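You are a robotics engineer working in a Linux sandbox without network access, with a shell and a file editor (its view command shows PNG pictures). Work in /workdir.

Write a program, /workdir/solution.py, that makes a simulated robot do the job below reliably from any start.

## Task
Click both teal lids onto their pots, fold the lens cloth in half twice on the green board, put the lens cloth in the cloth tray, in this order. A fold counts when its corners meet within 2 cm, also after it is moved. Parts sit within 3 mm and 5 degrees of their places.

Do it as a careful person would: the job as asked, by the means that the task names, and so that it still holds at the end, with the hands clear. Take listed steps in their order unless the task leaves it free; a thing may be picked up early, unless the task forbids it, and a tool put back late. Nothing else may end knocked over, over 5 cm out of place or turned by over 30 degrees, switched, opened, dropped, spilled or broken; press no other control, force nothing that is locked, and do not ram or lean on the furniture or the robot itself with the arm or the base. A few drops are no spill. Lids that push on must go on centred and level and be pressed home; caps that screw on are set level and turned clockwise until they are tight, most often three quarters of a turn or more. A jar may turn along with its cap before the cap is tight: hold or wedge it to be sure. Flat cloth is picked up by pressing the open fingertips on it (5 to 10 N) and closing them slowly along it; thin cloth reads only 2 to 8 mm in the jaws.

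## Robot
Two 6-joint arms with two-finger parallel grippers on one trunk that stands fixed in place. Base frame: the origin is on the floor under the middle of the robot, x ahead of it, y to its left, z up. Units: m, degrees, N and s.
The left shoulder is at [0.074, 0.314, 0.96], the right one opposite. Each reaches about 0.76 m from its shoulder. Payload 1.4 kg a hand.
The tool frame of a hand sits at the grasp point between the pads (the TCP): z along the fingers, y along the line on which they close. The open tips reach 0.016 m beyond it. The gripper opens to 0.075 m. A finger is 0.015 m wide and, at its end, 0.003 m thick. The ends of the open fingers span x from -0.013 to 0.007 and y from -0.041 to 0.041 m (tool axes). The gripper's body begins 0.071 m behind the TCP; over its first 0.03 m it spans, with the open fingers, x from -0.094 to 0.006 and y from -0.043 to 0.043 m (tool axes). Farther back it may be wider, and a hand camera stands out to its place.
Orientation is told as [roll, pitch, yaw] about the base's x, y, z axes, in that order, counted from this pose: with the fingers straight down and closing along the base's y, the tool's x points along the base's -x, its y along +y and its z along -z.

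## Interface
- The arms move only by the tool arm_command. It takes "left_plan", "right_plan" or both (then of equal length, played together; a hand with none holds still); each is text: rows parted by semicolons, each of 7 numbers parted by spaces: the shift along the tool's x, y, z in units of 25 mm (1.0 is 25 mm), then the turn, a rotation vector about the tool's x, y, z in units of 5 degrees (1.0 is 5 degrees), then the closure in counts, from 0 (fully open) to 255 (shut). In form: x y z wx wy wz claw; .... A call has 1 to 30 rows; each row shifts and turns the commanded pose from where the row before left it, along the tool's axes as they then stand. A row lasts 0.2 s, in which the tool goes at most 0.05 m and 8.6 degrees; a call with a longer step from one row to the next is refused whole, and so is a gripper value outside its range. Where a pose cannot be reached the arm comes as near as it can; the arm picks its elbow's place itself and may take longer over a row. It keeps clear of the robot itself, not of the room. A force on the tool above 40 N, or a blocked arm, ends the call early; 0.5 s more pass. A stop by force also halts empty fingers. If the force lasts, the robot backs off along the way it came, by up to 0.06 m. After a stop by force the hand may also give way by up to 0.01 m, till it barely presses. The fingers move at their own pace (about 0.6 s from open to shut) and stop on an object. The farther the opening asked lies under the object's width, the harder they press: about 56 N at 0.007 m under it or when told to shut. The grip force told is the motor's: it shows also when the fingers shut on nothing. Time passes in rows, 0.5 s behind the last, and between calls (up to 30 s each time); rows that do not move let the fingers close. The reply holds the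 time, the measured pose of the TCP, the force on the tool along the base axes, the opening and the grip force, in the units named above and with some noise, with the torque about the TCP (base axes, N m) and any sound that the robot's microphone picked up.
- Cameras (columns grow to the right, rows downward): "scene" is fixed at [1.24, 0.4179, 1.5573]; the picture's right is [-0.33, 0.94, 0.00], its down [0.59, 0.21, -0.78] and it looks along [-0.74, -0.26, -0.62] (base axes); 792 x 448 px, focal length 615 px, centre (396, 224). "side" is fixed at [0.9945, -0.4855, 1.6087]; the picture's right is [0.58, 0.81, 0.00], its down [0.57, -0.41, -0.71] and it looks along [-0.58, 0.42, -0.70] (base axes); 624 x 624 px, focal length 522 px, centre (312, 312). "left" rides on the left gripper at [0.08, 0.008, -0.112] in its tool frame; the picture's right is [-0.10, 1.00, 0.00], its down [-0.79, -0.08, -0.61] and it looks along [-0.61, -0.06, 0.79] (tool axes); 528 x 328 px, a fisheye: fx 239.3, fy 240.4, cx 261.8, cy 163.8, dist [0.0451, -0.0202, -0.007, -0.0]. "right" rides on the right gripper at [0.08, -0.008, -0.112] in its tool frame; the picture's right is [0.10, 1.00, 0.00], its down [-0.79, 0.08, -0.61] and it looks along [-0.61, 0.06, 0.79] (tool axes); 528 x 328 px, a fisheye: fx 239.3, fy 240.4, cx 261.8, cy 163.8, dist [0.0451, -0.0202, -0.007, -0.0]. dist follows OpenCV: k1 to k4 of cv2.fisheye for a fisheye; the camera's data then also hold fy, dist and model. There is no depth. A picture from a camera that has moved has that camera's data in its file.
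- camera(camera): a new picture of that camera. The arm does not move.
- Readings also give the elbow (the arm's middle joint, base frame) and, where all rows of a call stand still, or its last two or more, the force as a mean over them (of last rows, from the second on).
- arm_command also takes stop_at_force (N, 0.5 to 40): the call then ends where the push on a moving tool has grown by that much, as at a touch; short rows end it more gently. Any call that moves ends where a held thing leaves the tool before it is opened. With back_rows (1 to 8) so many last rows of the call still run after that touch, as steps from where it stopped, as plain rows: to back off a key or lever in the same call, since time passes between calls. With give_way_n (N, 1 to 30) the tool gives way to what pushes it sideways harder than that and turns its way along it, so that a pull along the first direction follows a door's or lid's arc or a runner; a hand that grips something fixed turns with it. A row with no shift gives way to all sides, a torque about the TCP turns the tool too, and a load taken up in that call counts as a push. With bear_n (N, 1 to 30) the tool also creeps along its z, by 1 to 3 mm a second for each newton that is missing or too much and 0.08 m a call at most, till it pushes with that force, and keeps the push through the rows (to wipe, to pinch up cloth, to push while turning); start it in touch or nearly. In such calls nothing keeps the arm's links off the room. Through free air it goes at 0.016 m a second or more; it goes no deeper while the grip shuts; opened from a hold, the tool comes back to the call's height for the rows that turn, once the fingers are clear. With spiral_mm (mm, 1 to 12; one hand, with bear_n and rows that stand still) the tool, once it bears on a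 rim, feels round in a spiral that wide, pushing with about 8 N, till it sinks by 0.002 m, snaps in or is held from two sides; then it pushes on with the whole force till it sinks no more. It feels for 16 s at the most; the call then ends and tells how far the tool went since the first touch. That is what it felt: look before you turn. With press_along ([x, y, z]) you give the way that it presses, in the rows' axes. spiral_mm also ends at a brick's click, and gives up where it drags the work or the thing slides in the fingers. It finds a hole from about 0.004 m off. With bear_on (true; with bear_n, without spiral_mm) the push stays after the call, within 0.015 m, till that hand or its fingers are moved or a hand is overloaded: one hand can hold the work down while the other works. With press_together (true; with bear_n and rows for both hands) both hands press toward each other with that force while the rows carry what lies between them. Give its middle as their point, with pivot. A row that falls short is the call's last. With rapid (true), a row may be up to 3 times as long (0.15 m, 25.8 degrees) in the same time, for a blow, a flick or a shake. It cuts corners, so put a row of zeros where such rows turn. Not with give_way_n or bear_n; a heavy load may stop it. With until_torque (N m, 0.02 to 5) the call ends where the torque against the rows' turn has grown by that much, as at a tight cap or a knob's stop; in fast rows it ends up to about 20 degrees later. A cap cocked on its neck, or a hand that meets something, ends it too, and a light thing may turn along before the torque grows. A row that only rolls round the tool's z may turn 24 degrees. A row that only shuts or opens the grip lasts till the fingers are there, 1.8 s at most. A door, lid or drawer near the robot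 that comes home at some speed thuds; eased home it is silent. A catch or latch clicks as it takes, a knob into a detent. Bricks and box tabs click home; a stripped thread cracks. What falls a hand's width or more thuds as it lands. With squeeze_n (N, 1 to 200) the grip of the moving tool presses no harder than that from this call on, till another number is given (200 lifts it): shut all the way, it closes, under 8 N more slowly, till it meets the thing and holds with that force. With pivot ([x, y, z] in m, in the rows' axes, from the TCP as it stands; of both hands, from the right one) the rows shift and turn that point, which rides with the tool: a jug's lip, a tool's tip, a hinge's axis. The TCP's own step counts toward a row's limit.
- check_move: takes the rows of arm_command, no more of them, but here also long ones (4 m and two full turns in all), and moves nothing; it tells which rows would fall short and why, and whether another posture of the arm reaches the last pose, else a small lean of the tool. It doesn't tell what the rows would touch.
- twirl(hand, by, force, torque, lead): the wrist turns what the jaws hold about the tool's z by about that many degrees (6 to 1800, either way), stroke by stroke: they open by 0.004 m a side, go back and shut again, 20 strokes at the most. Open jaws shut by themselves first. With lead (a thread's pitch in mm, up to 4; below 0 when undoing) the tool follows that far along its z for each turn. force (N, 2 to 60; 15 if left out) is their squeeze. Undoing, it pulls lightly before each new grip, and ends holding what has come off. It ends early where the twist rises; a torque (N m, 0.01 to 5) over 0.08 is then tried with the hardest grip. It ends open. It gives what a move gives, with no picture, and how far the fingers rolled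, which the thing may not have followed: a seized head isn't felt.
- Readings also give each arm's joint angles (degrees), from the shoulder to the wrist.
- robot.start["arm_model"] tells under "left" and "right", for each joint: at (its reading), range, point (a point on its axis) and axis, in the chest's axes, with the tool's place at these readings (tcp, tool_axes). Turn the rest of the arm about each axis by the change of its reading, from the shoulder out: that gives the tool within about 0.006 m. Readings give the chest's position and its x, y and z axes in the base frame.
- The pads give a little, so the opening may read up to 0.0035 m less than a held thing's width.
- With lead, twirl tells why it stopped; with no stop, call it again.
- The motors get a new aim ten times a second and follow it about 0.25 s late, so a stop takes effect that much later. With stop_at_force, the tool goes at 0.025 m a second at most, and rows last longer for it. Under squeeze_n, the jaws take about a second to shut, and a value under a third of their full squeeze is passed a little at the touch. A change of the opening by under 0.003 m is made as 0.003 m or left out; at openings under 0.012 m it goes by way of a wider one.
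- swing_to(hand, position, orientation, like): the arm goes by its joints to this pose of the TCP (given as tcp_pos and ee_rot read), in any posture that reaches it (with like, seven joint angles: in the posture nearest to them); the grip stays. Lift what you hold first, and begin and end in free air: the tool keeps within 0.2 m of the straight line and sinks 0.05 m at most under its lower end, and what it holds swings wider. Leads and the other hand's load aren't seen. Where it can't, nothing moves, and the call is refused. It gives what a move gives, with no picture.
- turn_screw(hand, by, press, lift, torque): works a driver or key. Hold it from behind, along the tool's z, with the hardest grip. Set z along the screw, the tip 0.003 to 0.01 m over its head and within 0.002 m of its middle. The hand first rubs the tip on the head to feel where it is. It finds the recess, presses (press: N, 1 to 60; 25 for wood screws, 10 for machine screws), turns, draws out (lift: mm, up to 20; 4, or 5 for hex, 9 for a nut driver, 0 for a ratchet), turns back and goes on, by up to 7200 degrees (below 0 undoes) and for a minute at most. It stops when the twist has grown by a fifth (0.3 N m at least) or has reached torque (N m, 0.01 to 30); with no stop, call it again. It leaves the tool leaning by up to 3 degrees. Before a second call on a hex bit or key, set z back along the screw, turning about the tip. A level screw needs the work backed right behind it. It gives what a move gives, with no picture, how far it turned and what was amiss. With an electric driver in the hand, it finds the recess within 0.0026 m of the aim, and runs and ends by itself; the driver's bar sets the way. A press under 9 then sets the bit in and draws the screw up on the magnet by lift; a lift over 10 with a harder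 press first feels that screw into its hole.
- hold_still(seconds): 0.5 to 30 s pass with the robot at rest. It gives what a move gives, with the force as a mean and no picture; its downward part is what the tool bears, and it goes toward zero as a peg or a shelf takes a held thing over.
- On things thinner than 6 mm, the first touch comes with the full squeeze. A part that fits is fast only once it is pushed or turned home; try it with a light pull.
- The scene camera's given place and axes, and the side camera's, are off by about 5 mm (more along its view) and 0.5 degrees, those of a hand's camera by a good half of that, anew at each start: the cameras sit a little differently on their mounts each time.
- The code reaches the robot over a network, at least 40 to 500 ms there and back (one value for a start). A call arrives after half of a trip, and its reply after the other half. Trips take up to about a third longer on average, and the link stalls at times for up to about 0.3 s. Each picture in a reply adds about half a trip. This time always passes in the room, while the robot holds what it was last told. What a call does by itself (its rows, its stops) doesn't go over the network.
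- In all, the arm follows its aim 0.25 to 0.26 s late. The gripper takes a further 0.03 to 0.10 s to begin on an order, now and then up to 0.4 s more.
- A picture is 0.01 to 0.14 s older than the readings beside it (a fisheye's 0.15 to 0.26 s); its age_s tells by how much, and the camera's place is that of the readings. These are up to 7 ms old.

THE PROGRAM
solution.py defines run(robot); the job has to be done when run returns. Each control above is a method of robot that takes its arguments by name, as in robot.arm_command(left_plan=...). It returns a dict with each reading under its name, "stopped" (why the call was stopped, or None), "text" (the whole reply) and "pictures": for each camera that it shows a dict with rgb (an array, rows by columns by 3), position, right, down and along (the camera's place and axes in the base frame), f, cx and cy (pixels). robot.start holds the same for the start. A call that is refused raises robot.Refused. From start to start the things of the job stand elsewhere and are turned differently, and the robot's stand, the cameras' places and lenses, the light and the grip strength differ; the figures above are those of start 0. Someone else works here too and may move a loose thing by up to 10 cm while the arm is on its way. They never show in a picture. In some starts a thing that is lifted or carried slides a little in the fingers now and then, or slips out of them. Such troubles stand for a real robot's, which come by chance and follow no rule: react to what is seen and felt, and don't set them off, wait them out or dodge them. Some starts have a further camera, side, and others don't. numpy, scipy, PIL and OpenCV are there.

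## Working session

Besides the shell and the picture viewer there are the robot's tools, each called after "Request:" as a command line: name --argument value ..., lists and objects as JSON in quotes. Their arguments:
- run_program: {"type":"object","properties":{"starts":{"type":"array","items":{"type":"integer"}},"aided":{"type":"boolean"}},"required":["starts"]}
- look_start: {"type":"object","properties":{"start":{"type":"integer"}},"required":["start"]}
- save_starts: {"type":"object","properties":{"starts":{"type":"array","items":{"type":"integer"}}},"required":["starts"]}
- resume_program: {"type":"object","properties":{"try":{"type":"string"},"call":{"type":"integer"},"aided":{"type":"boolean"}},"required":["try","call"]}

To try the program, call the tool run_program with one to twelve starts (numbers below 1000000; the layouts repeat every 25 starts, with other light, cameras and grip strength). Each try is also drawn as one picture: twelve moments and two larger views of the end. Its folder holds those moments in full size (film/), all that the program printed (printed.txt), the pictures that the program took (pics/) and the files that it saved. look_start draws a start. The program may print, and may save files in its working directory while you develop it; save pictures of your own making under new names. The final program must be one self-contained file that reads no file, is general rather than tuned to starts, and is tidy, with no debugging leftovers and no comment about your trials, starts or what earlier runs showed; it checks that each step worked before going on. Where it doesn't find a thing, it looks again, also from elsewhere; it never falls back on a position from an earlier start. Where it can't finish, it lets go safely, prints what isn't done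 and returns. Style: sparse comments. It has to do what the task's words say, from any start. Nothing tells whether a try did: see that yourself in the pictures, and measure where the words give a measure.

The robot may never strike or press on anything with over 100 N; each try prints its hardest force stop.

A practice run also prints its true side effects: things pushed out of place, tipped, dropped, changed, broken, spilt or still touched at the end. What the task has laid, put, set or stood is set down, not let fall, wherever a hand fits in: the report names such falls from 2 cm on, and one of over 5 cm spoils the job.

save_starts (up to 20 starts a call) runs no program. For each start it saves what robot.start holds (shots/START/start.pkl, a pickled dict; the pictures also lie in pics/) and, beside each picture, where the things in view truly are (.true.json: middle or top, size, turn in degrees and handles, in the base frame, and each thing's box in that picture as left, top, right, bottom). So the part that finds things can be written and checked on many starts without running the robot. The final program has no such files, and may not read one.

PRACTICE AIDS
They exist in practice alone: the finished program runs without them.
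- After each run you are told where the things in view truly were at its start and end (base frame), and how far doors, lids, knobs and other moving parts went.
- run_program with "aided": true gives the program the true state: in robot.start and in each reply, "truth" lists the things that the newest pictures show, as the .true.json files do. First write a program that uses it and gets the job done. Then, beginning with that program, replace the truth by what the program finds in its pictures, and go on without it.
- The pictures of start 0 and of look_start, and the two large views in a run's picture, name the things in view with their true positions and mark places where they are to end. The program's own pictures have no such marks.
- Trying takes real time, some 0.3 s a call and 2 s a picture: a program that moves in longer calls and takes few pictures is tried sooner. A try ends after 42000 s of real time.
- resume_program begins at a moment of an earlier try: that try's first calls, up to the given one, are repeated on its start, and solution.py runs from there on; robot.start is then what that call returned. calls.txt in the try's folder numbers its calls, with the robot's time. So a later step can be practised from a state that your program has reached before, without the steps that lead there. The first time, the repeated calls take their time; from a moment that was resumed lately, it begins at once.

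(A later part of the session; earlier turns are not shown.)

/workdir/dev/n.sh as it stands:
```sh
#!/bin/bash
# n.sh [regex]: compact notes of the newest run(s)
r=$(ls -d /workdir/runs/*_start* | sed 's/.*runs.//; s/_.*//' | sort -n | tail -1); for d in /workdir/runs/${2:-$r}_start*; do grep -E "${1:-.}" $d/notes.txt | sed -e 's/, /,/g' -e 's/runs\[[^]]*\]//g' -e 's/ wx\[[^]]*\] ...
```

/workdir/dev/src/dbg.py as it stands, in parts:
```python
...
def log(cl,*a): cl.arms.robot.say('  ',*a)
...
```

```bash
cd /workdir/dev; cat src/b_robot.py; cat src/d_see.py; ls /workdir/runs | tail -14; grep -c check_move /workdir/runs/181_start42/log.jsonl; ls /workdir/dev/cal* /workdir/cal* 2>/dev/null | head -60
```

```text
# ---------------------------------------------------------------- the robot

def plans(rows):
    """Each hand's rows of shift, turn and opening, written as the robot takes them."""
    return {hand + "_plan": ";".join(
        " ".join(f"{v:.4f}" for v in np.r_[shift / 0.025, np.degrees(turn) / 5])
        + f" {round(255 * (1 - opening / FULL_WIDTH))}" for shift, turn, opening in steps)
        for hand, steps in rows.items()}


class Arms:
    """Moves the hands through true poses and takes pictures with corrected cameras."""

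    def __init__(self, robot):
        self.robot = robot
        self.reply = robot.start
        self.models = {hand: ArmModel(hand, robot.start) for hand in HANDS}
        self.fixed = [name for name in robot.start["pictures"] if name not in HANDS]
        self.fixed_poses = {}
        self.asked = {hand: self.reading(hand) for hand in HANDS}
        self.opening = {hand: FULL_WIDTH if self.width(hand) > 0.07 else 0.0 for hand in HANDS}
        self.push = {hand: np.zeros(3) for hand in HANDS}
        self.heard = ""

    def reading(self, hand):
        turn = Rotation.from_euler("xyz", self.reply[hand + "_ee_rot"], degrees=True).as_matrix()
        return np.array(self.reply[hand + "_tcp_pos"], float), turn @ DOWN

    def pose(self, hand):
        return self.models[hand].true(*self.reading(hand))

    def aimed(self, hand):
        return self.models[hand].true(*self.asked[hand])

    def tip(self, hand):
        p, R = self.pose(hand)
        return p + R @ TIP

    def width(self, hand):
        return self.reply[hand + "_width"]

    def force(self, hand):
        return np.array(self.reply.get(hand + "_mean force", self.reply[hand + "_force"]), float)

    def correct(self, name, view):
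        if name in HANDS:
            view.tool = self.models[name].true_tool(*view.told)
            view.p, view.R = self.models[name].true_camera(*view.told)
        elif name in self.fixed_poses:
            view.p, view.R = self.fixed_poses[name]
        return view

    def look(self, name):
        if name in HANDS:
            # A picture is older than the readings beside it, so the soft arm has to come to rest first.
            self.reply = self.robot.hold_still(seconds=0.7)
        return self.correct(name, View(self.robot.camera(camera=name)["pictures"][name]))

    def send(self, rows, **options):
        self.reply = self.robot.arm_command(**plans(rows), **options)
        self.heard += str(self.reply.get("heard", ""))
        short = [f"out of reach in {why}" for key, why in self.reply.items() if "out of reach" in key]
        stopped = self.reply["stopped"] or (short[0] if short else None)
        for hand, steps in rows.items():
            self.opening[hand] = steps[-1][2]
            if stopped:
                self.asked[hand], self.push[hand] = self.reading(hand), np.zeros(3)
        return stopped

    def follow(self, paths, skips=4, **options):
        """Play lists of (position, axes, opening), one row each; returns why it stopped, if it did."""
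        now, steps = {hand: self.asked[hand] for hand in paths}, []
        for row in zip(*paths.values()):
            ends = {hand: self.models[hand].read(*goal[:2]) for hand, goal in zip(paths, row)}
            count = max(rows_needed(now[hand], ends[hand], 0.049, 8.4) for hand in paths)
            steps += [{hand: (*between(now[hand], ends[hand], i / count), goal[2]) for hand, goal in zip(paths, row)}
                      for i in range(1, count + 1)]
            now = ends
        now = dict(self.asked)
        for first in range(0, len(steps), 30):
            rows = {hand: [] for hand in paths}
            for step in steps[first:first + 30]:
                for hand, (P, Q, opening) in step.items():
                    p, R = now[hand]
                    rows[hand].append((R.T @ (P - p), rot_log(R.T @ Q), opening))
                    now[hand] = P, Q
            stopped = self.send(rows, **options)
            if stopped: self.robot.say('STOP', stopped[:90], [self.width(h) for h in paths])  # DEBUG
            if not stopped:
                continue
            # The way goes on past a pose out of reach, and after a loose fold has dropped out of the jaws.
            short = stopped.startswith("out of reach")
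            if short or "left the tool" in stopped and all(self.width(hand) > 0.0005 for hand in paths):
                row = int(re.search(r"\d+", stopped)[0])
                rest = steps[first + (row + 2 if short else max(row - 1, 1)):] or steps[-1:] * (row + first < len(steps))
                if rest and skips:
                    return self.follow({hand: [(*self.models[hand].true(*step[hand][:2]), step[hand][2]) for step in rest]
                                        for hand in paths}, skips - 1, **options)
                if all(norm(steps[-1][hand][0] - self.reading(hand)[0]) < 0.015 for hand in paths):
                    return None
            return stopped
        for hand in paths:
            # The commanded pose is not told, so its estimate is drawn toward the readings.
            off = norm(now[hand][0] - self.reading(hand)[0]) + 1e-6
            self.asked[hand] = between(now[hand], self.reading(hand), max(0.25, 1 - 0.003 / off))
        return None

    def move(self, goals, step=0.04, turn=7.5, rest=0, **options):
        """Straight legs through goals, which hold for each hand a list of (position, axes[, opening])."""
        paths = {hand: [] for hand in goals}
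        now = {hand: (*self.aimed(hand), self.opening[hand]) for hand in goals}
        for leg in zip(*goals.values()):
            count = max(rows_needed(now[hand], goal, step, turn) for hand, goal in zip(goals, leg))
            for hand, goal in zip(goals, leg):
                opening = goal[2] if len(goal) > 2 else now[hand][2]
                paths[hand] += [(*between(now[hand], goal, i / count), opening) for i in range(1, count + 1)]
                now[hand] = (goal[0], goal[1], opening)
        return self.follow({hand: path + path[-1:] * rest for hand, path in paths.items()}, **options)

    def go(self, hand, *goals, **options):
        return self.move({hand: goals}, **options)

    def settle(self, goals, within=0.001, tries=3, **options):
        """Make up for what the soft joints leave the hands short of their poses."""
        for _ in range(tries):
            rows = {}
            for hand, goal in goals.items():
                (p, R), (P, Q) = self.reading(hand), self.models[hand].read(*goal[:2])
                shift, turn = R.T @ (P - p), rot_log(R.T @ Q)
                if within < norm(shift) < 0.03:
                    rows[hand] = [(0.85 * shift, 0.6 * turn.clip(-0.05, 0.05), self.opening[hand])]
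            if not rows or self.send(rows, **options):
                break
        for hand in goals:
            self.asked[hand] = self.reading(hand)

    def shift(self, shifts):
        """Shift the hands' aims by one row, however far the hands lag behind them."""
        stopped = self.send({hand: [(self.asked[hand][1].T @ shift, np.zeros(3), self.opening[hand])]
                             for hand, shift in shifts.items()})
        self.asked.update({hand: self.reading(hand) for hand in shifts})
        return stopped

    def fits(self, paths):
        """Whether the arms can take these poses one after the other, clear of the trunk and of each other."""
        rows = {}
        for hand, path in paths.items():
            poses = [self.asked[hand]] + [self.models[hand].read(*pose) for pose in path]
            rows[hand] = [(R.T @ (P - p), rot_log(R.T @ Q), self.opening[hand]) for (p, R), (P, Q) in zip(poses, poses[1:])]
        return not any("would meet" in str(why) for why in self.robot.check_move(**plans(rows)).values())

    def grip(self, openings, rows=1, **options):
        """Change the openings evenly over so many rows, with the arms still."""
        still = np.zeros(3)
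        return self.send({hand: [(still, still, w) for w in np.linspace(self.opening[hand], width, rows + 1)[1:]]
                          for hand, width in openings.items()}, **options)

    def press(self, forces, pace=1.5, rest=1):
        """Change the force with which fingertips push on what they touch, by pace newtons a row."""
        forces = {hand: np.zeros(3) + force for hand, force in forces.items()}
        count = min(28, 1 + int(max(norm(force - self.push[hand]) for hand, force in forces.items()) / pace))
        rows = {}
        for hand, force in forces.items():
            ramp = list(np.linspace(self.push[hand], force, count + 1)) + [force] * rest
            poses = [pushing(hand, *self.asked[hand], f) for f in ramp]
            rows[hand] = [(R.T @ (P - p), rot_log(R.T @ Q), self.opening[hand])
                          for (p, R), (P, Q) in zip(poses, poses[1:])]
            self.push[hand] = force
        return self.send(rows)

    def relax(self, *hands):
        self.press({hand: 0 for hand in hands}, pace=4, rest=0)
        self.asked.update({hand: self.reading(hand) for hand in hands})

    def swing(self, goals, rest=0):
        """Go to poses along straight lines in the joints, which keeps within their ranges."""
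        joints = {hand: (inverse(hand, *self.aimed(hand))[0], inverse(hand, *goal[:2])[0])
                  for hand, goal in goals.items()}

        def sweep(count):
            return {hand: [forward(hand, a + (b - a) * t)[:2] for t in np.linspace(0, 1, count + 1)]
                    for hand, (a, b) in joints.items()}

        paths = sweep(max(rows_needed(a, b, 0.045 / 8, 7.8 / 8)
                          for path in sweep(8).values() for a, b in zip(path, path[1:])))
        openings = {hand: goal[2] if len(goal) > 2 else self.opening[hand] for hand, goal in goals.items()}
        return self.follow({hand: [(*pose, openings[hand]) for pose in path[1:] + path[-1:] * rest]
                            for hand, path in paths.items()})

    def reach(self, goals):
        """Swing empty hands to poses, by way of their parking places if something is in the way."""
        if not self.swing(goals):
            return None
        self.park(*goals)
        return self.swing(goals)

    def park(self, *hands):
        """Draw hands back beside the trunk, out of the cameras' way."""
        self.swing({hand: forward(hand, vec(25 if hand == "left" else -25, -22, 118, 58, 0, 0))[:2] for hand in hands})


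# ---------------------------------------------------------------- the board and calibration

BENCH = Plan((0.2, -0.8), (0.9, 0.85), 0.003)


class Board:
    half = BOARD_HALF

    def __init__(self, centre, yaw):
        self.centre, self.yaw = np.asarray(centre, float), yaw

    def local(self, xy):
        return (np.asarray(xy)[..., :2] - self.centre) @ rot_z(self.yaw)[:2, :2]

    def place(self, local):
        return self.centre + np.asarray(local) @ rot_z(self.yaw)[:2, :2].T

    def beyond(self, xy):
        return (np.abs(self.local(xy)) - self.half).max(-1)

    def height(self, xy):
        return np.where(self.beyond(xy) < 0, BOARD_Z, TABLE_Z)

    def misfit(self, p, rays):
        """Angles by which rays from p miss the board's edge."""
        steep = np.maximum(-rays[:, 2], 0.05)
        reach = (p[2] - BOARD_Z) / steep
        return self.beyond(p + rays * reach[:, None]) / reach * np.sqrt(steep)


def rough_board(view):
    image, seen = BENCH.draw(view, view.smooth(), BOARD_Z)
    for part in blobs(opened((hues(image)[0] > 0.09) & seen, 4), 0.06 / BENCH.cell ** 2):
        centre, size, angle = cv2.minAreaRect(outline(part))
        if np.all(np.abs(np.array(size) * BENCH.cell - 0.35) < 0.06):
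            return Board(BENCH.place(centre), wrap(angle, 90))
    return None


def board_edge(view, board):
    """Rays, in the camera's axes, to where the board's green top meets the wood."""
    image = view.smooth()
    grid = np.indices(image.shape[:2])[::-1].transpose(1, 2, 0)
    near = board.beyond(view.on_level(grid, BOARD_Z)) < 0.08
    parts = blobs(opened((hues(image)[0] > 0.08) & near, 1), 500)
    if not parts:
        return np.zeros((0, 3))
    points, inner, outer = edge_points(view, parts[0], image[..., 1] - image[..., 0])
    return view.own_rays(points[(hues(inner)[0] > 0.1) & (hues(outer)[0] < -0.09)][::3])


def calibrate(arms, board):
    """Fit the arms' and cameras' errors, and the board's place, to pictures of the board's edge."""
    postures = ((8, 25, 80, 62, -16, -55), (4, 12, 105, 35, -12, -65), (0, 40, 62, 62, 0, 0),
                (-4, 22, 96, 35, 5, 68), (-12, 8, 95, 54, 21, 50), (0, 16, 88, 62, -4, 0))
    shots = []
    for hand in ("right", "left"):
        mirror = vec(1, 1, 1, 1, 1, 1) if hand == "right" else vec(-1, 1, 1, 1, -1, -1)
        for posture in postures:
            q = mirror * posture + vec(heading(hand, board.centre), 0, 0, 0, 0, 0)
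            arms.swing({hand: forward(hand, q)[:2]}, rest=2)
            shots.append((hand, arms.look(hand)))
        arms.park(hand)
    fixed = [(name, arms.look(name)) for name in arms.fixed]
    edges = [board_edge(view, board) for _, view in shots + fixed]

    def unpack(x):
        for k, hand in enumerate(HANDS):
            arms.models[hand].errors = ArmModel.USUAL + ArmModel.SPREAD * x[3 + 15 * k:18 + 15 * k]
        for k, (name, view) in enumerate(fixed):
            shift, turn = x[33 + 6 * k:39 + 6 * k].reshape(2, 3)
            arms.fixed_poses[name] = (view.told[0] + view.told[1] @ (shift * vec(0.005, 0.005, 0.01)),
                                      rot_exp(np.radians(0.5 * turn)) @ view.told[1])
        return Board(board.centre + 0.02 * x[:2], board.yaw + 3 * x[2])

    def misfits(x):
        fitted = unpack(x)
        views = [arms.correct(name, view) for name, view in shots + fixed]
        return [fitted.misfit(view.p, rays @ view.R.T) * view.focal[0] for view, rays in zip(views, edges)]

    def cost(x, scale):
        pixels = np.concatenate(misfits(x))
        return np.r_[0.35 * np.sign(pixels) * scale * np.sqrt(np.log1p((pixels / scale) ** 2)), x]

    x = np.zeros(33 + 6 * len(fixed))
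    for scale in (12, 3, 1.2):
        x = least_squares(cost, x, args=(scale,), max_nfev=12, ftol=1e-3).x
    good = [len(m) > 30 and np.mean(np.abs(m) < 3) > 0.6 for m in misfits(x)]
    return unpack(x), all(sum(g for g, (name, _) in zip(good, shots) if name == hand) >= 5 for hand in HANDS)


# ---------------------------------------------------------------- seeing the cloth

SIDE, PILE_Z = 0.318, BOARD_Z + 0.003
TOP = Plan((0.2, -0.76), (0.86, 0.76), 0.002)


def cloth_map(view, board, level=None):
    """Cells of TOP that a picture shows as cloth, and those that it shows as bare board or wood."""
    beyond = board.beyond(TOP.xy)
    image, seen = TOP.draw(view, view.smooth(0.6), level or board.height(TOP.xy) + 0.002)
    r, g, b = image.transpose(2, 0, 1)
    tint = np.dstack([r - (g + b) / 2, 0.866 * (g - b)]) / (image.max(-1) + 8)[..., None]
    hue, strength = np.degrees(np.arctan2(tint[..., 1], tint[..., 0])), norm(tint)
    glare = r > 244
    warm = seen & (hue > 20) & (hue < 66) & (strength > 0.2)
    if not warm.any():
        return warm, warm

    def usual(cells, otherwise):
        return np.median(tint[cells], 0) if cells.sum() > 200 else otherwise

    def off(colour, palest, deepest):
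        share = np.clip(tint @ colour / (colour @ colour), palest, deepest)
        return norm(tint - share[..., None] * colour)

    def blueness(t):
        return (1 - t[..., 0] - t[..., 1] / 1.732) / (1.01 - t[..., 0] + t[..., 1] / 1.732)

    wood = usual(warm & (beyond > 0.01) & (strength < np.quantile(strength[warm], 0.97)) & (
        np.abs(board.local(TOP.xy)[..., 0]) < 0.3), 0.38 * toward(36))
    yellow = usual(opened(warm & (hue > bearing(wood) + 4) & (strength > norm(wood) + 0.1), 2),
                   0.58 * toward(bearing(wood) + 11))
    from_cloth, from_wood = off(yellow, 0.55, 1.4), off(wood, 0.1, 1.7)
    on_board = (hue > 20) & (hue < 72) & (strength > 0.17)
    on_wood = (from_cloth < 0.09) & np.where(glare, blueness(tint) < blueness(0.6 * yellow + 0.4 * wood), from_cloth < from_wood)
    cloth = seen & np.where(beyond < -0.005, on_board, on_wood)
    light = r / np.quantile(r[warm], 0.8)
    # Pale yellow counts as cloth only beside full yellow.
    sure = opened(cloth & (light > 0.4) & ((strength > 0.78 * norm(yellow)) | (beyond < -0.005)), 2)
    cloth &= (light > 0.4) & (ndimage.distance_transform_edt(~sure) * TOP.cell < 0.04)
    green = (hue > 80) & (strength > 0.1) & (beyond < 0.005) & (g > 40)
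    return cloth, seen & ~cloth & (green | (from_wood < 0.06) & (light > 0.55) & (strength > 0.12) & (beyond > -0.005))


class Shape:
    """The cloth's outline from above; what any picture shows as bare is left out, and what none shows is as before."""

    def __init__(self, maps, before=None):
        cloth, bare = (np.any(parts, 0) for parts in zip(*maps))
        if before is not None:
            cloth |= before.mask
        parts = blobs(opened(ndimage.binary_fill_holes(closed(opened(cloth & ~bare, 2), 2)), 2), 0.004 / TOP.cell ** 2)
        if not parts:
            raise Trouble("the cloth could not be found")
        self.mask = parts[0]
        self.area = self.mask.sum() * TOP.cell ** 2
        self.middle = TOP.xy[self.mask].mean(0)
        points = ndimage.gaussian_filter1d(TOP.place(outline(self.mask)), 1.2, axis=0, mode="wrap")[::-1]
        run = np.r_[0, np.cumsum(norm(np.diff(points, axis=0)))]
        self.rim = np.c_[tuple(np.interp(np.arange(0, run[-1], TOP.cell), run, points[:, k]) for k in (0, 1))]

    def depth(self, xy):
        """How far within the outline these places lie."""
        contour = self.rim.astype(np.float32)
        return np.array([cv2.pointPolygonTest(contour, tuple(map(float, p)), True) for p in np.reshape(xy, (-1, 2))])

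    def along(self, index, lengths):
        return self.rim[np.round(index + lengths / TOP.cell).astype(int) % len(self.rim)]

    def tips(self):
        ahead, behind = (unit(np.roll(self.rim, k, 0) - self.rim) for k in (-12, 12))
        convex = ahead[:, 0] * behind[:, 1] > ahead[:, 1] * behind[:, 0]
        sharp = np.where(convex, (ahead * behind).sum(1), -1)
        peaks = (sharp == ndimage.maximum_filter1d(sharp, 21, mode="wrap")) & (sharp > -0.7)
        return [Tip(self.rim, i) for i in np.flatnonzero(peaks)]

    def farthest(self, way):
        """The tip that lies farthest along that bearing, or the outline's end where it is blunt."""
        end = Tip(self.rim, np.argmax(self.rim @ toward(way)))
        return max(self.tips() + [end], key=lambda tip: tip.place @ toward(way) - 0.02 * (tip is end))


def fit_line(points):
    """A point of the line through these points, and its direction from the first to the last."""
    middle = points.mean(0)
    way = np.linalg.svd(points - middle, full_matrices=False)[2][0]
    return middle, way * np.sign(way @ (points[-1] - points[0]))


def meeting(a, b):
    return a[0] + a[1] * ((b[0] - a[0]) @ across(b[1])) / (a[1] @ across(b[1]) + 1e-9)


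class Tip:
    """A point of the outline, with the ways its two edges leave it and how far they run straight."""

    def __init__(self, rim, index):
        self.index = index
        sides = [rim[(index + sense * np.arange(len(rim) // 2)) % len(rim)] for sense in (1, -1)]
        lines = [fit_line(side[4:20]) for side in sides]
        self.ways = [line[1] for line in lines]
        self.angle = np.degrees(np.arccos(np.clip(self.ways[0] @ self.ways[1], -1, 1)))
        self.inward = unit(self.ways[0] + self.ways[1])
        self.place = meeting(*lines) if norm(meeting(*lines) - rim[index]) < 0.01 else rim[index]
        self.runs = [TOP.cell * next((k for k in range(8, len(side)) if np.abs(
            (side[3:k] - side[3]) @ across(unit(side[k] - side[3]))).max() > 0.003 + k * TOP.cell / 40), len(side))
            for side in sides]


class Box(Board):
    """The rectangle that fits most of an outline, with its yaw near the given one."""

    def __init__(self, rim, yaw):
        angle = cv2.minAreaRect((rim * 1000).astype(np.float32))[2]
        super().__init__((0, 0), yaw + wrap(angle - yaw, 90))
        low, high = self.local(rim).min(0), self.local(rim).max(0)

        def misses(x):
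            self.centre, self.half, self.yaw = x[:2], x[2:4], 300 * x[4]
            return self.beyond(rim)

        guess = np.r_[self.place((low + high) / 2), (high - low) / 2 - 0.003, self.yaw / 300]
        self.ragged = np.quantile(np.abs(misses(least_squares(misses, guess, loss="soft_l1", f_scale=0.001).x)), 0.9)
        self.rim = self.local(rim)

    def is_like(self, size, slack, ragged):
        return np.abs(2 * self.half - size).max() < slack and self.ragged < ragged

    def span(self, axis, part):
        """Size along an axis, measured that part of the way out along the other."""
        near = self.rim[np.abs(self.rim[:, 1 - axis] - part * self.half[1 - axis]) < 0.02, axis]
        return np.median(near[near > 0]) - np.median(near[near < 0]) if (near > 0).any() and (near < 0).any() else 0.0


def corner_faults(view, corner, level, inward):
    """How much wider than square the folded cloth's corner is, and the sharpest step in shade well within it."""
    plan = Plan(corner - 0.08, corner + 0.08, 0.0007)
    image, seen = plan.draw(view, view.smooth(0.8), level)
    r, g, b = image.transpose(2, 0, 1)
    way, aside = Board(corner, inward).local(plan.xy).transpose(2, 0, 1)
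    yellow, within = (g - b) / (r + 8), np.hypot(way - 0.05, aside) < 0.015
    parts = blobs(opened(seen & (r > g) & (yellow > 0.5 * np.median(yellow[within])), 3), 1000)
    cloth = ndimage.binary_fill_holes(max(parts, key=lambda part: part[within].sum(), default=within))
    tip = cloth & (way < way[cloth].min() + 0.006)
    if abs(way[tip].min()) > 0.03:
        raise Trouble("the cloth is not where it was")
    way -= way[tip].min()
    cut = aside[cloth & (np.abs(way - 0.02) < plan.cell)]
    steps = np.hypot(*np.gradient(np.log(r + g + 10), 1000 * plan.cell))
    inner = ndimage.binary_erosion(cloth, iterations=5) & (np.abs(aside - aside[tip].mean()) < 0.009)
    return np.ptp(cut) - 0.04, steps[inner & (way > 0.032) & (way < 0.05)].max(initial=0)
179_start9
180_start5
181_start40
181_start41
181_start42
181_start43
181_start44
181_start45
181_start46
181_start49
181_start50
181_start52
181_start53
181_start58
30
/workdir/dev/cal.pkl
/workdir/dev/cal1.py
/workdir/dev/cal2.py

/workdir/dev/cal:
0.pkl
1.pkl
10.pkl
11.pkl
12.pkl
13.pkl
14.pkl
15.pkl
16.pkl
17.pkl
18.pkl
19.pkl
2.pkl
20.pkl
21.pkl
22.pkl
23.pkl
24.pkl
3.pkl
4.pkl
40.pkl
41.pkl
42.pkl
43.pkl
44.pkl
45.pkl
46.pkl
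49.pkl
5.pkl
50.pkl
52.pkl
53.pkl
58.pkl
6.pkl
7.pkl
8.pkl
9.pkl
```

```bash
cd /workdir/dev; python3 - <<'E'
import json
for l in open('/workdir/runs/181_start42/log.jsonl'):
    d=json.loads(l)
    if d['call']=='check_move' and 140<d['n']<260:
        print(d['n'],{k:str(v)[:150] for k,v in d.items() if k not in('truth','n','call')})
E
C=200 ./n.sh 'trail|SLIP|first' 181 | grep -A14 -m1 '^42\|start42' | head -20; python3 st.py - 181
```

```text
154 {'stopped': 'None', 'every row is in reach': '', 'args': "{'left_plan': 1}"}
163 {'stopped': 'None', 'every row is in reach': '', 'args': "{'left_plan': 1}"}
172 {'stopped': 'None', 'every row is in reach': '', 'args': "{'left_plan': 1}"}
188 {'stopped': 'None', 'every row is in reach': '', 'args': "{'right_plan': 1}"}
192 {'stopped': 'None', 'every row is in reach': '', 'args': "{'right_plan': 1}"}
208 {'stopped': 'None', 'every row is in reach': '', 'args': "{'left_plan': 1}"}
217 {'stopped': 'None', 'every row is in reach': '', 'args': "{'left_plan': 1}"}
226 {'stopped': 'None', 'every row is in reach': '', 'args': "{'left_plan': 1}"}
242 {'stopped': 'None', 'every row is in reach': '', 'args': "{'right_plan': 1}"}
246 {'stopped': 'None', 'right hand would fall short': 'row 1 (row 1: joint 6 at its end (1 is at the shoulder); short by 0.195 m and 151.0 degrees; another posture of the arm reaches the last pose)', 'args': "{'right_plan': 1}"}
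  40 lids@234 pTp s384 F^p s271 Fpp s275 l l H5[278] H4[295] Q13[341] Q11[372] TT10[405]| t t674
  41 lids@252 ppTmp s392 F^p s262 Fpp s250 l l X[310]the first fold is off | mpTTT X[375]no corner came out| pTp s278 F^p s295 F X[468]did not spread flat| mpTp s362 F^p s264 F X[570]did not spread flat| t t1041
  42 lids@224 pTTT X[177]no corner came out| pTTT X[231]no corner came out| pTTT X[284]no corner came out| pTTT X[338]no corner came out| pTTT X[392]no corner came out| pTTT X[445]no corner came out| t t1021
  43 lids@164 pTpp s387 F^mp s252 Fpp s286 l l H5[239] H6[256] Q6[301] Q6[332] TT5[360]| t t684
  44 lids@155 ppTp s385 F^mp s263 Fpp s282 l l H1[240] H2[257] Q11[304] Q11[335] TT7[366]| t t663
  45 lids@143 pTp s362 F^p s280 Fpp s294 l l X[228]the first fold is off | pTp s394 F^pp s240 Fpmp s272 l l H15[373] H11[390] Q15[437] Q16[468] TT22[496]| X[527]the corners came apart| ppTTp s390 F^mp s281 Fpp s288 l l X[692]the first fold is off | t t1064
  46 lids@178 mpTTp s387 F^p s243 Fpp X[259]stopped in row 7 (righ| pTTp s311 F^p s387 F^p s243 Fpp s263 l l H25[429] H23[446] Q31[487] Q23[511] X[512]the corners do not mee| pTp s293 F X[572]no further corner is i| pTp s323 F^mp s224 Fpp s264 l l X[710]the first fold is off | t t1152
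  49 lids@150 mmpTTT X[182]no corner came out| ppTpp s333 F^mp s266 F X[308]did not spread flat| ppTp s388 F^p s271 Fpp s280 l l H19[450] H13[467] Q21[512] Q19[543] TT32[573]| X[574]the folded cloth is no| ppTp s311 F X[660]no further corner is i| t t1052
  50 lids@141 mpTTTp s339 F^mp s287 Fpp s340 l l l X[263]the first fold is off | pTp s391 F^mp s262 Fpp s282 l l H8[398] H7[415] Q46[459] Q32[483] X[484]the corners do not mee| pTp s296 F X[543]no further corner is i| t t952
  52 lids@139 ppTp s345 F^p s292 Fmpmp s344 l l l X[261]the first fold is off | pTpp s377 F^mmp s257 Fpmp s278 l l X[430]the first fold is off | pTp s374 F^p s226 F X[517]did not spread flat| pTTmp s387 F^mp s255 Fpp s282 l l H10[678] H9[695] Q20[734] Q19[758] X[759]the corners do not mee| t t1128
  53 lids@152 pTmp s392 F^p s264 Fpp s259 l l H3[254] H3[271] Q13[316] Q13[347] X[348]the folded cloth is no| pTp s388 F^mp s275 Fpp s286 l l H6[481] H7[498] Q14[546] Q13[577] TT13[605]| t t950
  58 lids@138 pTp s392 F^mp s262 Fpmp s264 l l X[233]the first fold is off | pTp s388 F^p s253 Fpp s268 l l X[359]the first fold is off | pTp s321 F^p s281 F X[449]did not spread flat| pTp s370 F X[511]no further corner is i| pTTT X[564]no corner came out| t t954
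```

Request:
run_program --starts '[42,21,24,2,0,8,16,9,10,11,5,20]' --aided true

```text
start 42: the program crashed; ended at 0 s after 0 calls; force stops 0; side effects: none; picture: runs/182_start42/film.png
truly, at the start (base frame, m): lens pad holder middle [0.617, 0.142, 0.774], turned 6.0 degrees; teal lid middle [0.499, 0.18, 0.756], turned -89.0 degrees; teal lid middle [0.469, 0.089, 0.756], turned -84.0 degrees; lens cloth middle [0.556, -0.477, 0.769], its own corners [[0.655, -0.427, 0.755], [0.643, -0.528, 0.751], [0.567, -0.592, 0.78], [0.479, -0.406, 0.751]], 30% lying open; green board top [0.567, -0.198, 0.762], turned -96.0 degrees; cloth tray top [0.539, 0.358, 0.754], turned -86.0 degrees; cloth tray middle [0.539, 0.358, 0.76], turned -86.0 degrees; green board middle [0.567, -0.198, 0.756], turned -96.0 degrees
truly, at the end (base frame, m): lens pad holder middle [0.617, 0.142, 0.774], turned 6.0 degrees; teal lid middle [0.499, 0.18, 0.756], turned -89.0 degrees; teal lid middle [0.469, 0.089, 0.756], turned -84.0 degrees; lens cloth middle [0.556, -0.477, 0.769], its own corners [[0.655, -0.427, 0.755], [0.643, -0.528, 0.751], [0.567, -0.592, 0.78], [0.479, -0.406, 0.751]], 30% lying open; green board top [0.567, -0.198, 0.762], turned -96.0 degrees; cloth tray top [0.539, 0.358, 0.754], turned -86.0 degrees; cloth tray middle [0.539, 0.358, 0.76], turned -86.0 degrees; green board middle [0.567, -0.198, 0.756], turned -96.0 degrees
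Traceback (most recent call last):
  File "solution.py", line 1881, in run
    arms,board=begin(robot); cl=Cloth(arms,board); ld=Lids(arms,board); ld.run(); cl.pots=ld.pressed; arms.robot.say("lids",arms.robot.lids()); LIMIT=arms.robot.t+700; guarded(cl.run)
               ~~~~~^^^^^^^
  File "solution.py", line 1852, in begin
    arms,board=load_cal(spy)
               ~~~~~~~~^^^^^
  File "solution.py", line 1842, in load_cal
    sh=_pickle.load(open(f'/workdir/shots/{run_key()}/start.pkl','rb'))
                    ~~~~^^^^^^^^^^^^^^^^^^^^^^^^^^^^^^^^^^^^^^^^^^^^^^
FileNotFoundError: [Errno 2] No such file or directory: '/workdir/shots/42/start.pkl'

start 21: the program ran to its end; ended at 997 s after 633 calls; force stops 0; side effects: none; picture: runs/182_start21/film.png
truly, at the start (base frame, m): lens pad holder middle [0.592, 0.104, 0.774], turned -84.0 degrees; teal lid middle [0.48, 0.151, 0.756], turned -83.0 degrees; teal lid middle [0.494, 0.071, 0.756], turned -98.0 degrees; lens cloth middle [0.509, -0.508, 0.771], its own corners [[0.616, -0.493, 0.759], [0.571, -0.564, 0.751], [0.506, -0.561, 0.781], [0.426, -0.425, 0.751]], 29% lying open; green board top [0.546, -0.179, 0.762], turned -93.0 degrees; cloth tray top [0.546, 0.337, 0.754], turned -92.0 degrees; cloth tray middle [0.546, 0.337, 0.76], turned -92.0 degrees; green board middle [0.546, -0.179, 0.756], turned -93.0 degrees
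truly, at the end (base frame, m): lens pad holder middle [0.594, 0.116, 0.774], turned -82.0 degrees; teal lid middle [0.589, 0.155, 0.797], turned -81.0 degrees; teal lid middle [0.599, 0.076, 0.797], turned -92.0 degrees; lens cloth middle [0.544, 0.362, 0.758], its own corners [[0.61, 0.276, 0.755], [0.569, 0.29, 0.773], [0.598, 0.27, 0.767], [0.607, 0.273, 0.757]], 26% lying open; green board top [0.546, -0.18, 0.762], turned -93.0 degrees; cloth tray top [0.546, 0.342, 0.754], turned -92.0 degrees; cloth tray middle [0.546, 0.342, 0.76], turned -92.0 degrees; green board middle [0.546, -0.18, 0.756], turned -93.0 degrees
Beginning the cloth anew: the first fold is off the middle.
Beginning the cloth anew: the folded cloth is not square.

start 24: the program ran to its end; ended at 939 s after 587 calls; force stops 0; side effects: none; picture: runs/182_start24/film.png
truly, at the start (base frame, m): lens pad holder middle [0.57, 0.094, 0.774], turned 37.0 degrees; teal lid middle [0.449, 0.153, 0.756], turned -80.0 degrees; teal lid middle [0.442, 0.064, 0.756], turned -69.0 degrees; lens cloth middle [0.465, -0.514, 0.769], its own corners [[0.581, -0.49, 0.755], [0.527, -0.573, 0.752], [0.473, -0.557, 0.779], [0.388, -0.417, 0.751]], 30% lying open; green board top [0.526, -0.183, 0.762], turned -90.0 degrees; cloth tray top [0.461, 0.348, 0.754], turned -83.0 degrees; cloth tray middle [0.461, 0.348, 0.76], turned -83.0 degrees; green board middle [0.526, -0.183, 0.756], turned -90.0 degrees; memory chip middle [0.654, 0.494, 0.757], turned -90.0 degrees; microchip middle [0.654, 0.546, 0.757], turned -90.0 degrees
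truly, at the end (base frame, m): lens pad holder middle [0.569, 0.094, 0.774], turned 37.0 degrees; teal lid middle [0.537, 0.07, 0.797], turned -85.0 degrees; teal lid middle [0.601, 0.118, 0.797], turned -57.0 degrees; lens cloth middle [0.419, -0.077, 0.767], its own corners [[0.502, -0.144, 0.763], [0.499, -0.149, 0.763], [0.475, -0.171, 0.773], [0.44, -0.114, 0.769]], 26% lying open; green board top [0.526, -0.183, 0.762], turned -90.0 degrees; cloth tray top [0.461, 0.348, 0.754], turned -83.0 degrees; cloth tray middle [0.461, 0.348, 0.76], turned -83.0 degrees; green board middle [0.526, -0.183, 0.756], turned -90.0 degrees; antistatic bag middle [0.38, -0.76, 0.761], turned -100.0 degrees
Beginning the cloth anew: the cloth did not spread flat.
Beginning the cloth anew: the cloth did not spread flat.
Beginning the cloth anew: the corners do not meet.

start 2: the program ran to its end; ended at 1142 s after 699 calls; force stops 0; side effects: none; picture: runs/182_start2/film.png
truly, at the start (base frame, m): lens pad holder middle [0.572, 0.31, 0.774], turned 7.0 degrees; teal lid middle [0.448, 0.355, 0.756], turned -97.0 degrees; teal lid middle [0.429, 0.282, 0.756], turned -96.0 degrees; lens cloth middle [0.476, -0.309, 0.769], its own corners [[0.568, -0.243, 0.757], [0.55, -0.348, 0.751], [0.53, -0.355, 0.769], [0.346, -0.274, 0.753]], 29% lying open; green board top [0.541, 0.052, 0.762], turned -89.0 degrees; cloth tray top [0.47, 0.565, 0.754], turned -73.0 degrees; cloth tray middle [0.47, 0.565, 0.76], turned -73.0 degrees; green board middle [0.541, 0.052, 0.756], turned -89.0 degrees
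truly, at the end (base frame, m): lens pad holder middle [0.572, 0.31, 0.774], turned 7.0 degrees; teal lid middle [0.612, 0.315, 0.797], turned -119.0 degrees; teal lid middle [0.532, 0.305, 0.797], turned -77.0 degrees; lens cloth middle [0.465, 0.573, 0.757], its own corners [[0.552, 0.52, 0.755], [0.552, 0.521, 0.756], [0.557, 0.518, 0.758], [0.557, 0.526, 0.765]], 26% lying open; green board top [0.54, 0.051, 0.762], turned -88.0 degrees; cloth tray top [0.47, 0.565, 0.754], turned -73.0 degrees; antistatic bag middle [0.38, -0.56, 0.761], turned -100.0 degrees; cloth tray middle [0.47, 0.565, 0.76], turned -73.0 degrees; grey instrument box middle [0.215, -0.725, 0.845], turned -86.0 degrees; antistatic bag middle [0.55, -0.535, 0.77], turned -78.0 degrees; stubby power driver middle [0.493, -0.675, 0.772], turned -28.0 degrees; capacitor middle [0.664, -0.379, 0.77], turned -82.0 degrees; relay middle [0.649, -0.296, 0.765], turned -82.0 degrees
Beginning the cloth anew: the cloth did not spread flat.
Beginning the cloth anew: the corners do not meet.

start 0: the program ran to its end; ended at 526 s after 327 calls; force stops 0; side effects: none; picture: runs/182_start0/film.png
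truly, at the start (base frame, m): lens pad holder middle [0.554, 0.279, 0.774], turned -89.0 degrees; teal lid middle [0.434, 0.369, 0.756], turned -79.0 degrees; teal lid middle [0.454, 0.281, 0.756], turned -73.0 degrees; lens cloth middle [0.469, -0.308, 0.77], its own corners [[0.567, -0.278, 0.751], [0.519, -0.367, 0.751], [0.489, -0.356, 0.781], [0.36, -0.224, 0.751]], 30% lying open; green board top [0.494, -0.007, 0.762], turned -92.0 degrees; cloth tray top [0.45, 0.581, 0.754], turned -89.0 degrees; green board middle [0.494, -0.007, 0.756], turned -92.0 degrees; cloth tray middle [0.45, 0.581, 0.76], turned -89.0 degrees
truly, at the end (base frame, m): lens pad holder middle [0.55, 0.279, 0.774], turned -90.0 degrees; teal lid middle [0.551, 0.239, 0.797], turned -97.0 degrees; teal lid middle [0.55, 0.319, 0.797], turned -67.0 degrees; lens cloth middle [0.451, 0.594, 0.757], its own corners [[0.526, 0.517, 0.758], [0.519, 0.526, 0.773], [0.527, 0.523, 0.755], [0.529, 0.522, 0.757]], 26% lying open; green board top [0.494, -0.007, 0.762], turned -92.0 degrees; cloth tray top [0.45, 0.581, 0.754], turned -89.0 degrees; antistatic bag middle [0.38, -0.56, 0.761], turned -100.0 degrees; cloth tray middle [0.45, 0.581, 0.76], turned -89.0 degrees; grey instrument box middle [0.215, -0.725, 0.845], turned -86.0 degrees; antistatic bag middle [0.55, -0.535, 0.77], turned -78.0 degrees; stubby power driver middle [0.493, -0.675, 0.772], turned -28.0 degrees; capacitor middle [0.664, -0.379, 0.77], turned -82.0 degrees; relay middle [0.649, -0.296, 0.765], turned -82.0 degrees; terminal block middle [0.657, -0.338, 0.76], turned -82.0 degrees

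start 8: the program ran to its end; ended at 669 s after 457 calls; force stops 0; side effects: none; picture: runs/182_start8/film.png
truly, at the start (base frame, m): lens pad holder middle [0.548, 0.194, 0.774], turned -89.0 degrees; teal lid middle [0.439, 0.269, 0.756], turned -108.0 degrees; teal lid middle [0.451, 0.156, 0.756], turned -110.0 degrees; lens cloth middle [0.478, -0.4, 0.774], its own corners [[0.576, -0.399, 0.757], [0.509, -0.465, 0.751], [0.507, -0.44, 0.76], [0.416, -0.283, 0.751]], 27% lying open; green board top [0.514, -0.088, 0.762], turned -92.0 degrees; cloth tray top [0.478, 0.444, 0.754], turned -87.0 degrees; cloth tray middle [0.478, 0.444, 0.76], turned -87.0 degrees; green board middle [0.514, -0.088, 0.756], turned -92.0 degrees
truly, at the end (base frame, m): lens pad holder middle [0.547, 0.194, 0.774], turned -90.0 degrees; teal lid middle [0.548, 0.154, 0.797], turned -121.0 degrees; teal lid middle [0.547, 0.234, 0.797], turned -98.0 degrees; lens cloth middle [0.482, 0.459, 0.757], its own corners [[0.56, 0.385, 0.759], [0.558, 0.39, 0.767], [0.556, 0.385, 0.755], [0.557, 0.384, 0.756]], 27% lying open; green board top [0.514, -0.089, 0.762], turned -92.0 degrees; cloth tray top [0.478, 0.444, 0.754], turned -87.0 degrees; cloth tray middle [0.478, 0.444, 0.76], turned -87.0 degrees; antistatic bag middle [0.38, -0.66, 0.761], turned -100.0 degrees; antistatic bag middle [0.55, -0.635, 0.77], turned -78.0 degrees; relay middle [0.649, -0.396, 0.765], turned -82.0 degrees; terminal block middle [0.657, -0.438, 0.76], turned -82.0 degrees
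Beginning the cloth anew: the cloth did not spread flat.

start 16: the program ran to its end; ended at 680 s after 447 calls; force stops 0; side effects: none; picture: runs/182_start16/film.png
truly, at the start (base frame, m): lens pad holder middle [0.506, 0.173, 0.774], turned 57.0 degrees; teal lid middle [0.371, 0.213, 0.756], turned -93.0 degrees; teal lid middle [0.397, 0.137, 0.756], turned -98.0 degrees; lens cloth middle [0.422, -0.41, 0.771], its own corners [[0.513, -0.365, 0.751], [0.475, -0.455, 0.752], [0.446, -0.436, 0.781], [0.31, -0.323, 0.751]], 28% lying open; green board top [0.469, -0.115, 0.762], turned -89.0 degrees; cloth tray top [0.413, 0.415, 0.754], turned -79.0 degrees; green board middle [0.469, -0.115, 0.756], turned -89.0 degrees; cloth tray middle [0.413, 0.415, 0.76], turned -79.0 degrees; memory chip middle [0.604, 0.544, 0.757], turned -90.0 degrees
truly, at the end (base frame, m): lens pad holder middle [0.506, 0.173, 0.774], turned 57.0 degrees; teal lid middle [0.484, 0.14, 0.797], turned -99.0 degrees; teal lid middle [0.527, 0.207, 0.797], turned -84.0 degrees; lens cloth middle [0.42, 0.432, 0.757], its own corners [[0.504, 0.373, 0.755], [0.5, 0.383, 0.775], [0.508, 0.371, 0.759], [0.507, 0.374, 0.756]], 26% lying open; green board top [0.469, -0.115, 0.762], turned -89.0 degrees; cloth tray top [0.413, 0.415, 0.754], turned -79.0 degrees; cloth tray middle [0.413, 0.415, 0.76], turned -79.0 degrees; antistatic bag middle [0.33, -0.71, 0.761], turned -100.0 degrees; relay middle [0.599, -0.446, 0.765], turned -82.0 degrees; terminal block middle [0.607, -0.488, 0.76], turned -82.0 degrees; green board middle [0.469, -0.115, 0.756], turned -89.0 degrees; antistatic bag middle [0.5, -0.685, 0.77], turned -78.0 degrees; capacitor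 middle [0.614, -0.529, 0.77], turned -82.0 degrees; open parts tray middle [0.625, -0.485, 0.767], turned -82.0 degrees; relay middle [0.635, -0.441, 0.765], turned -82.0 degrees; memory chip middle [0.604, 0.544, 0.757], turned -90.0 degrees
Beginning the cloth anew: the cloth did not spread flat.

start 9: the program ran to its end; ended at 1016 s after 584 calls; force stops 0; side effects: none; picture: runs/182_start9/film.png
truly, at the start (base frame, m): lens pad holder middle [0.547, 0.153, 0.774], turned -90.0 degrees; teal lid middle [0.418, 0.221, 0.756], turned -73.0 degrees; teal lid middle [0.462, 0.141, 0.756], turned -77.0 degrees; lens cloth middle [0.473, -0.387, 0.771], its own corners [[0.576, -0.346, 0.756], [0.539, -0.44, 0.752], [0.475, -0.41, 0.798], [0.385, -0.319, 0.751]], 27% lying open; green board top [0.524, -0.128, 0.762], turned -91.0 degrees; cloth tray top [0.479, 0.432, 0.754], turned -90.0 degrees; cloth tray middle [0.479, 0.432, 0.76], turned -90.0 degrees; green board middle [0.524, -0.128, 0.756], turned -91.0 degrees
truly, at the end (base frame, m): lens pad holder middle [0.546, 0.153, 0.774], turned -90.0 degrees; teal lid middle [0.546, 0.113, 0.797], turned -83.0 degrees; teal lid middle [0.546, 0.193, 0.797], turned -68.0 degrees; lens cloth middle [0.458, -0.017, 0.768], its own corners [[0.54, -0.069, 0.769], [0.527, -0.104, 0.763], [0.534, -0.083, 0.767], [0.521, -0.089, 0.763]], 26% lying open; green board top [0.524, -0.129, 0.762], turned -90.0 degrees; cloth tray top [0.479, 0.432, 0.754], turned -90.0 degrees; cloth tray middle [0.479, 0.432, 0.76], turned -90.0 degrees; antistatic bag middle [0.38, -0.71, 0.761], turned -100.0 degrees; green board middle [0.524, -0.129, 0.756], turned -90.0 degrees; relay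 middle [0.649, -0.446, 0.765], turned -82.0 degrees
Beginning the cloth anew: out of reach in row 1 (row 1: the arm would meet the other arm; short by 0.02 m and 5.0 degrees).
Beginning the cloth anew: no corner came out.
Beginning the cloth anew: the cloth did not spread flat.
Beginning the cloth anew: the cloth did not spread flat.
Beginning the cloth anew: the folded cloth is not square.

start 10: the program ran to its end; ended at 563 s after 362 calls; force stops 0; side effects: none; picture: runs/182_start10/film.png
truly, at the start (base frame, m): lens pad holder middle [0.533, 0.321, 0.774], turned -93.0 degrees; teal lid middle [0.433, 0.363, 0.756], turned -96.0 degrees; teal lid middle [0.431, 0.28, 0.756], turned -88.0 degrees; lens cloth middle [0.483, -0.276, 0.771], its own corners [[0.595, -0.248, 0.755], [0.543, -0.323, 0.751], [0.503, -0.309, 0.784], [0.399, -0.207, 0.751]], 24% lying open; green board top [0.5, 0.039, 0.762], turned -93.0 degrees; cloth tray top [0.473, 0.544, 0.754], turned -93.0 degrees; green board middle [0.5, 0.039, 0.756], turned -93.0 degrees; cloth tray middle [0.473, 0.544, 0.76], turned -93.0 degrees
truly, at the end (base frame, m): lens pad holder middle [0.531, 0.321, 0.774], turned -92.0 degrees; teal lid middle [0.53, 0.282, 0.797], turned -108.0 degrees; teal lid middle [0.533, 0.361, 0.797], turned -64.0 degrees; lens cloth middle [0.48, 0.56, 0.758], its own corners [[0.542, 0.475, 0.757], [0.54, 0.479, 0.758], [0.549, 0.483, 0.755], [0.549, 0.48, 0.756]], 26% lying open; green board top [0.499, 0.038, 0.762], turned -93.0 degrees; cloth tray top [0.473, 0.544, 0.754], turned -93.0 degrees; antistatic bag middle [0.38, -0.56, 0.761], turned -100.0 degrees; cloth tray middle [0.473, 0.544, 0.76], turned -93.0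 degrees; grey instrument box middle [0.215, -0.725, 0.845], turned -86.0 degrees; antistatic bag middle [0.55, -0.535, 0.77], turned -78.0 degrees; stubby power driver middle [0.493, -0.675, 0.772], turned -28.0 degrees; capacitor middle [0.664, -0.379, 0.77], turned -82.0 degrees; relay middle [0.649, -0.296, 0.765], turned -82.0 degrees; terminal block middle [0.657, -0.338, 0.76], turned -82.0 degrees

start 11: the program ran to its end; ended at 1339 s after 718 calls; force stops 0; side effects: none; picture: runs/182_start11/film.png
truly, at the start (base frame, m): lens pad holder middle [0.573, 0.148, 0.774], turned 27.0 degrees; teal lid middle [0.443, 0.152, 0.756], turned -73.0 degrees; teal lid middle [0.45, 0.078, 0.756], turned -90.0 degrees; lens cloth middle [0.47, -0.491, 0.769], its own corners [[0.58, -0.481, 0.757], [0.509, -0.554, 0.751], [0.493, -0.543, 0.776], [0.395, -0.391, 0.751]], 27% lying open; green board top [0.504, -0.162, 0.762], turned -93.0 degrees; cloth tray top [0.48, 0.358, 0.754], turned -96.0 degrees; cloth tray middle [0.48, 0.358, 0.76], turned -96.0 degrees; green board middle [0.504, -0.162, 0.756], turned -93.0 degrees; memory chip middle [0.654, 0.494, 0.757], turned -90.0 degrees; microchip middle [0.654, 0.546, 0.757], turned -90.0 degrees
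truly, at the end (base frame, m): lens pad holder middle [0.572, 0.149, 0.774], turned 28.0 degrees; teal lid middle [0.607, 0.168, 0.797], turned -66.0 degrees; teal lid middle [0.536, 0.131, 0.797], turned -87.0 degrees; lens cloth middle [0.485, 0.373, 0.757], its own corners [[0.554, 0.293, 0.757], [0.55, 0.293, 0.756], [0.55, 0.29, 0.759], [0.549, 0.29, 0.76]], 26% lying open; green board top [0.504, -0.162, 0.762], turned -93.0 degrees; cloth tray top [0.48, 0.358, 0.754], turned -96.0 degrees; cloth tray middle [0.48, 0.358, 0.76], turned -96.0 degrees; green board middle [0.504, -0.162, 0.756], turned -93.0 degrees; antistatic bag middle [0.38, -0.76, 0.761], turned -100.0 degrees; relay middle [0.649, -0.496, 0.765], turned -82.0 degrees
truly, parts that move: chip programmer write button slides from 0 (shut) to 2 (open) mm: -0 at the start, -0 to -0 on the way, -0 at the end
Beginning the cloth anew: the cloth was drawn out of shape.
Beginning the cloth anew: out of reach in row 1 (row 1: the arm would meet the other arm; short by 0.041 m and 3.0 degrees).

start 5: the program ran to its end; ended at 964 s after 583 calls; force stops 0; side effects: none; picture: runs/182_start5/film.png
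truly, at the start (base frame, m): lens pad holder middle [0.48, 0.22, 0.774], turned -97.0 degrees; teal lid middle [0.392, 0.256, 0.756], turned -82.0 degrees; teal lid middle [0.376, 0.174, 0.756], turned -92.0 degrees; lens cloth middle [0.427, -0.42, 0.769], its own corners [[0.541, -0.418, 0.751], [0.458, -0.487, 0.752], [0.46, -0.465, 0.792], [0.368, -0.289, 0.751]], 26% lying open; green board top [0.454, -0.082, 0.762], turned -85.0 degrees; cloth tray top [0.419, 0.457, 0.754], turned -72.0 degrees; green board middle [0.454, -0.082, 0.756], turned -85.0 degrees; cloth tray middle [0.419, 0.457, 0.76], turned -72.0 degrees; memory chip middle [0.604, 0.594, 0.757], turned -90.0 degrees; relay middle [0.599, -0.396, 0.765], turned -82.0 degrees; microchip middle [0.604, 0.646, 0.757], turned -90.0 degrees
truly, at the end (base frame, m): lens pad holder middle [0.48, 0.221, 0.774], turned -97.0 degrees; teal lid middle [0.485, 0.26, 0.797], turned -80.0 degrees; teal lid middle [0.475, 0.181, 0.797], turned -87.0 degrees; lens cloth middle [0.398, -0.036, 0.764], its own corners [[0.467, -0.198, 0.763], [0.465, 0.111, 0.755], [0.439, 0.131, 0.751], [0.487, -0.171, 0.763]], 50% lying open; green board top [0.454, -0.082, 0.762], turned -85.0 degrees; cloth tray top [0.419, 0.457, 0.754], turned -72.0 degrees; cloth tray middle [0.419, 0.457, 0.76], turned -72.0 degrees; antistatic bag middle [0.33, -0.66, 0.761], turned -100.0 degrees; antistatic bag middle [0.5, -0.635, 0.77], turned -78.0 degrees; relay middle [0.599, -0.396, 0.765], turned -82.0 degrees; terminal block middle [0.607, -0.438, 0.76], turned -82.0 degrees; capacitor middle [0.614, -0.479, 0.77], turned -82.0 degrees; open parts tray middle [0.625, -0.435, 0.767], turned -82.0 degrees; relay middle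 [0.635, -0.391, 0.765], turned -82.0 degrees; terminal block middle [0.639, -0.433, 0.76], turned -82.0 degrees; green board middle [0.454, -0.082, 0.756], turned -85.0 degrees
Beginning the cloth anew: the cloth did not spread flat.
Beginning the cloth anew: the cloth was drawn out of shape.
Beginning the cloth anew: the cloth would not be pinched up.
Beginning the cloth anew: the first fold is uneven.

start 20: the program ran to its end; ended at 784 s after 510 calls; force stops 0; side effects: none; picture: runs/182_start20/film.png
truly, at the start (base frame, m): lens pad holder middle [0.555, 0.238, 0.774], turned -90.0 degrees; teal lid middle [0.425, 0.248, 0.756], turned -89.0 degrees; teal lid middle [0.451, 0.178, 0.756], turned -94.0 degrees; lens cloth middle [0.459, -0.35, 0.768], its own corners [[0.558, -0.321, 0.76], [0.531, -0.405, 0.751], [0.473, -0.389, 0.785], [0.388, -0.283, 0.751]], 27% lying open; green board top [0.52, -0.065, 0.762], turned -95.0 degrees; cloth tray top [0.465, 0.473, 0.754], turned -84.0 degrees; cloth tray middle [0.465, 0.473, 0.76], turned -84.0 degrees; green board middle [0.52, -0.065, 0.756], turned -95.0 degrees
truly, at the end (base frame, m): lens pad holder middle [0.552, 0.239, 0.774], turned -89.0 degrees; teal lid middle [0.552, 0.279, 0.797], turned -83.0 degrees; teal lid middle [0.553, 0.199, 0.797], turned -88.0 degrees; lens cloth middle [0.463, 0.506, 0.758], its own corners [[0.54, 0.436, 0.755], [0.546, 0.463, 0.77], [0.552, 0.438, 0.761], [0.542, 0.437, 0.756]], 26% lying open; green board top [0.52, -0.065, 0.762], turned -95.0 degrees; cloth tray top [0.465, 0.473, 0.754], turned -84.0 degrees; cloth tray middle [0.465, 0.473, 0.76], turned -84.0 degrees; antistatic bag middle [0.38, -0.66,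 0.761], turned -100.0 degrees; antistatic bag middle [0.55, -0.635, 0.77], turned -78.0 degrees; relay middle [0.649, -0.396, 0.765], turned -82.0 degrees
Beginning the cloth anew: the cloth did not spread flat.
Beginning the cloth anew: the cloth did not spread flat.
Beginning the cloth anew: the folded cloth is not square.
```

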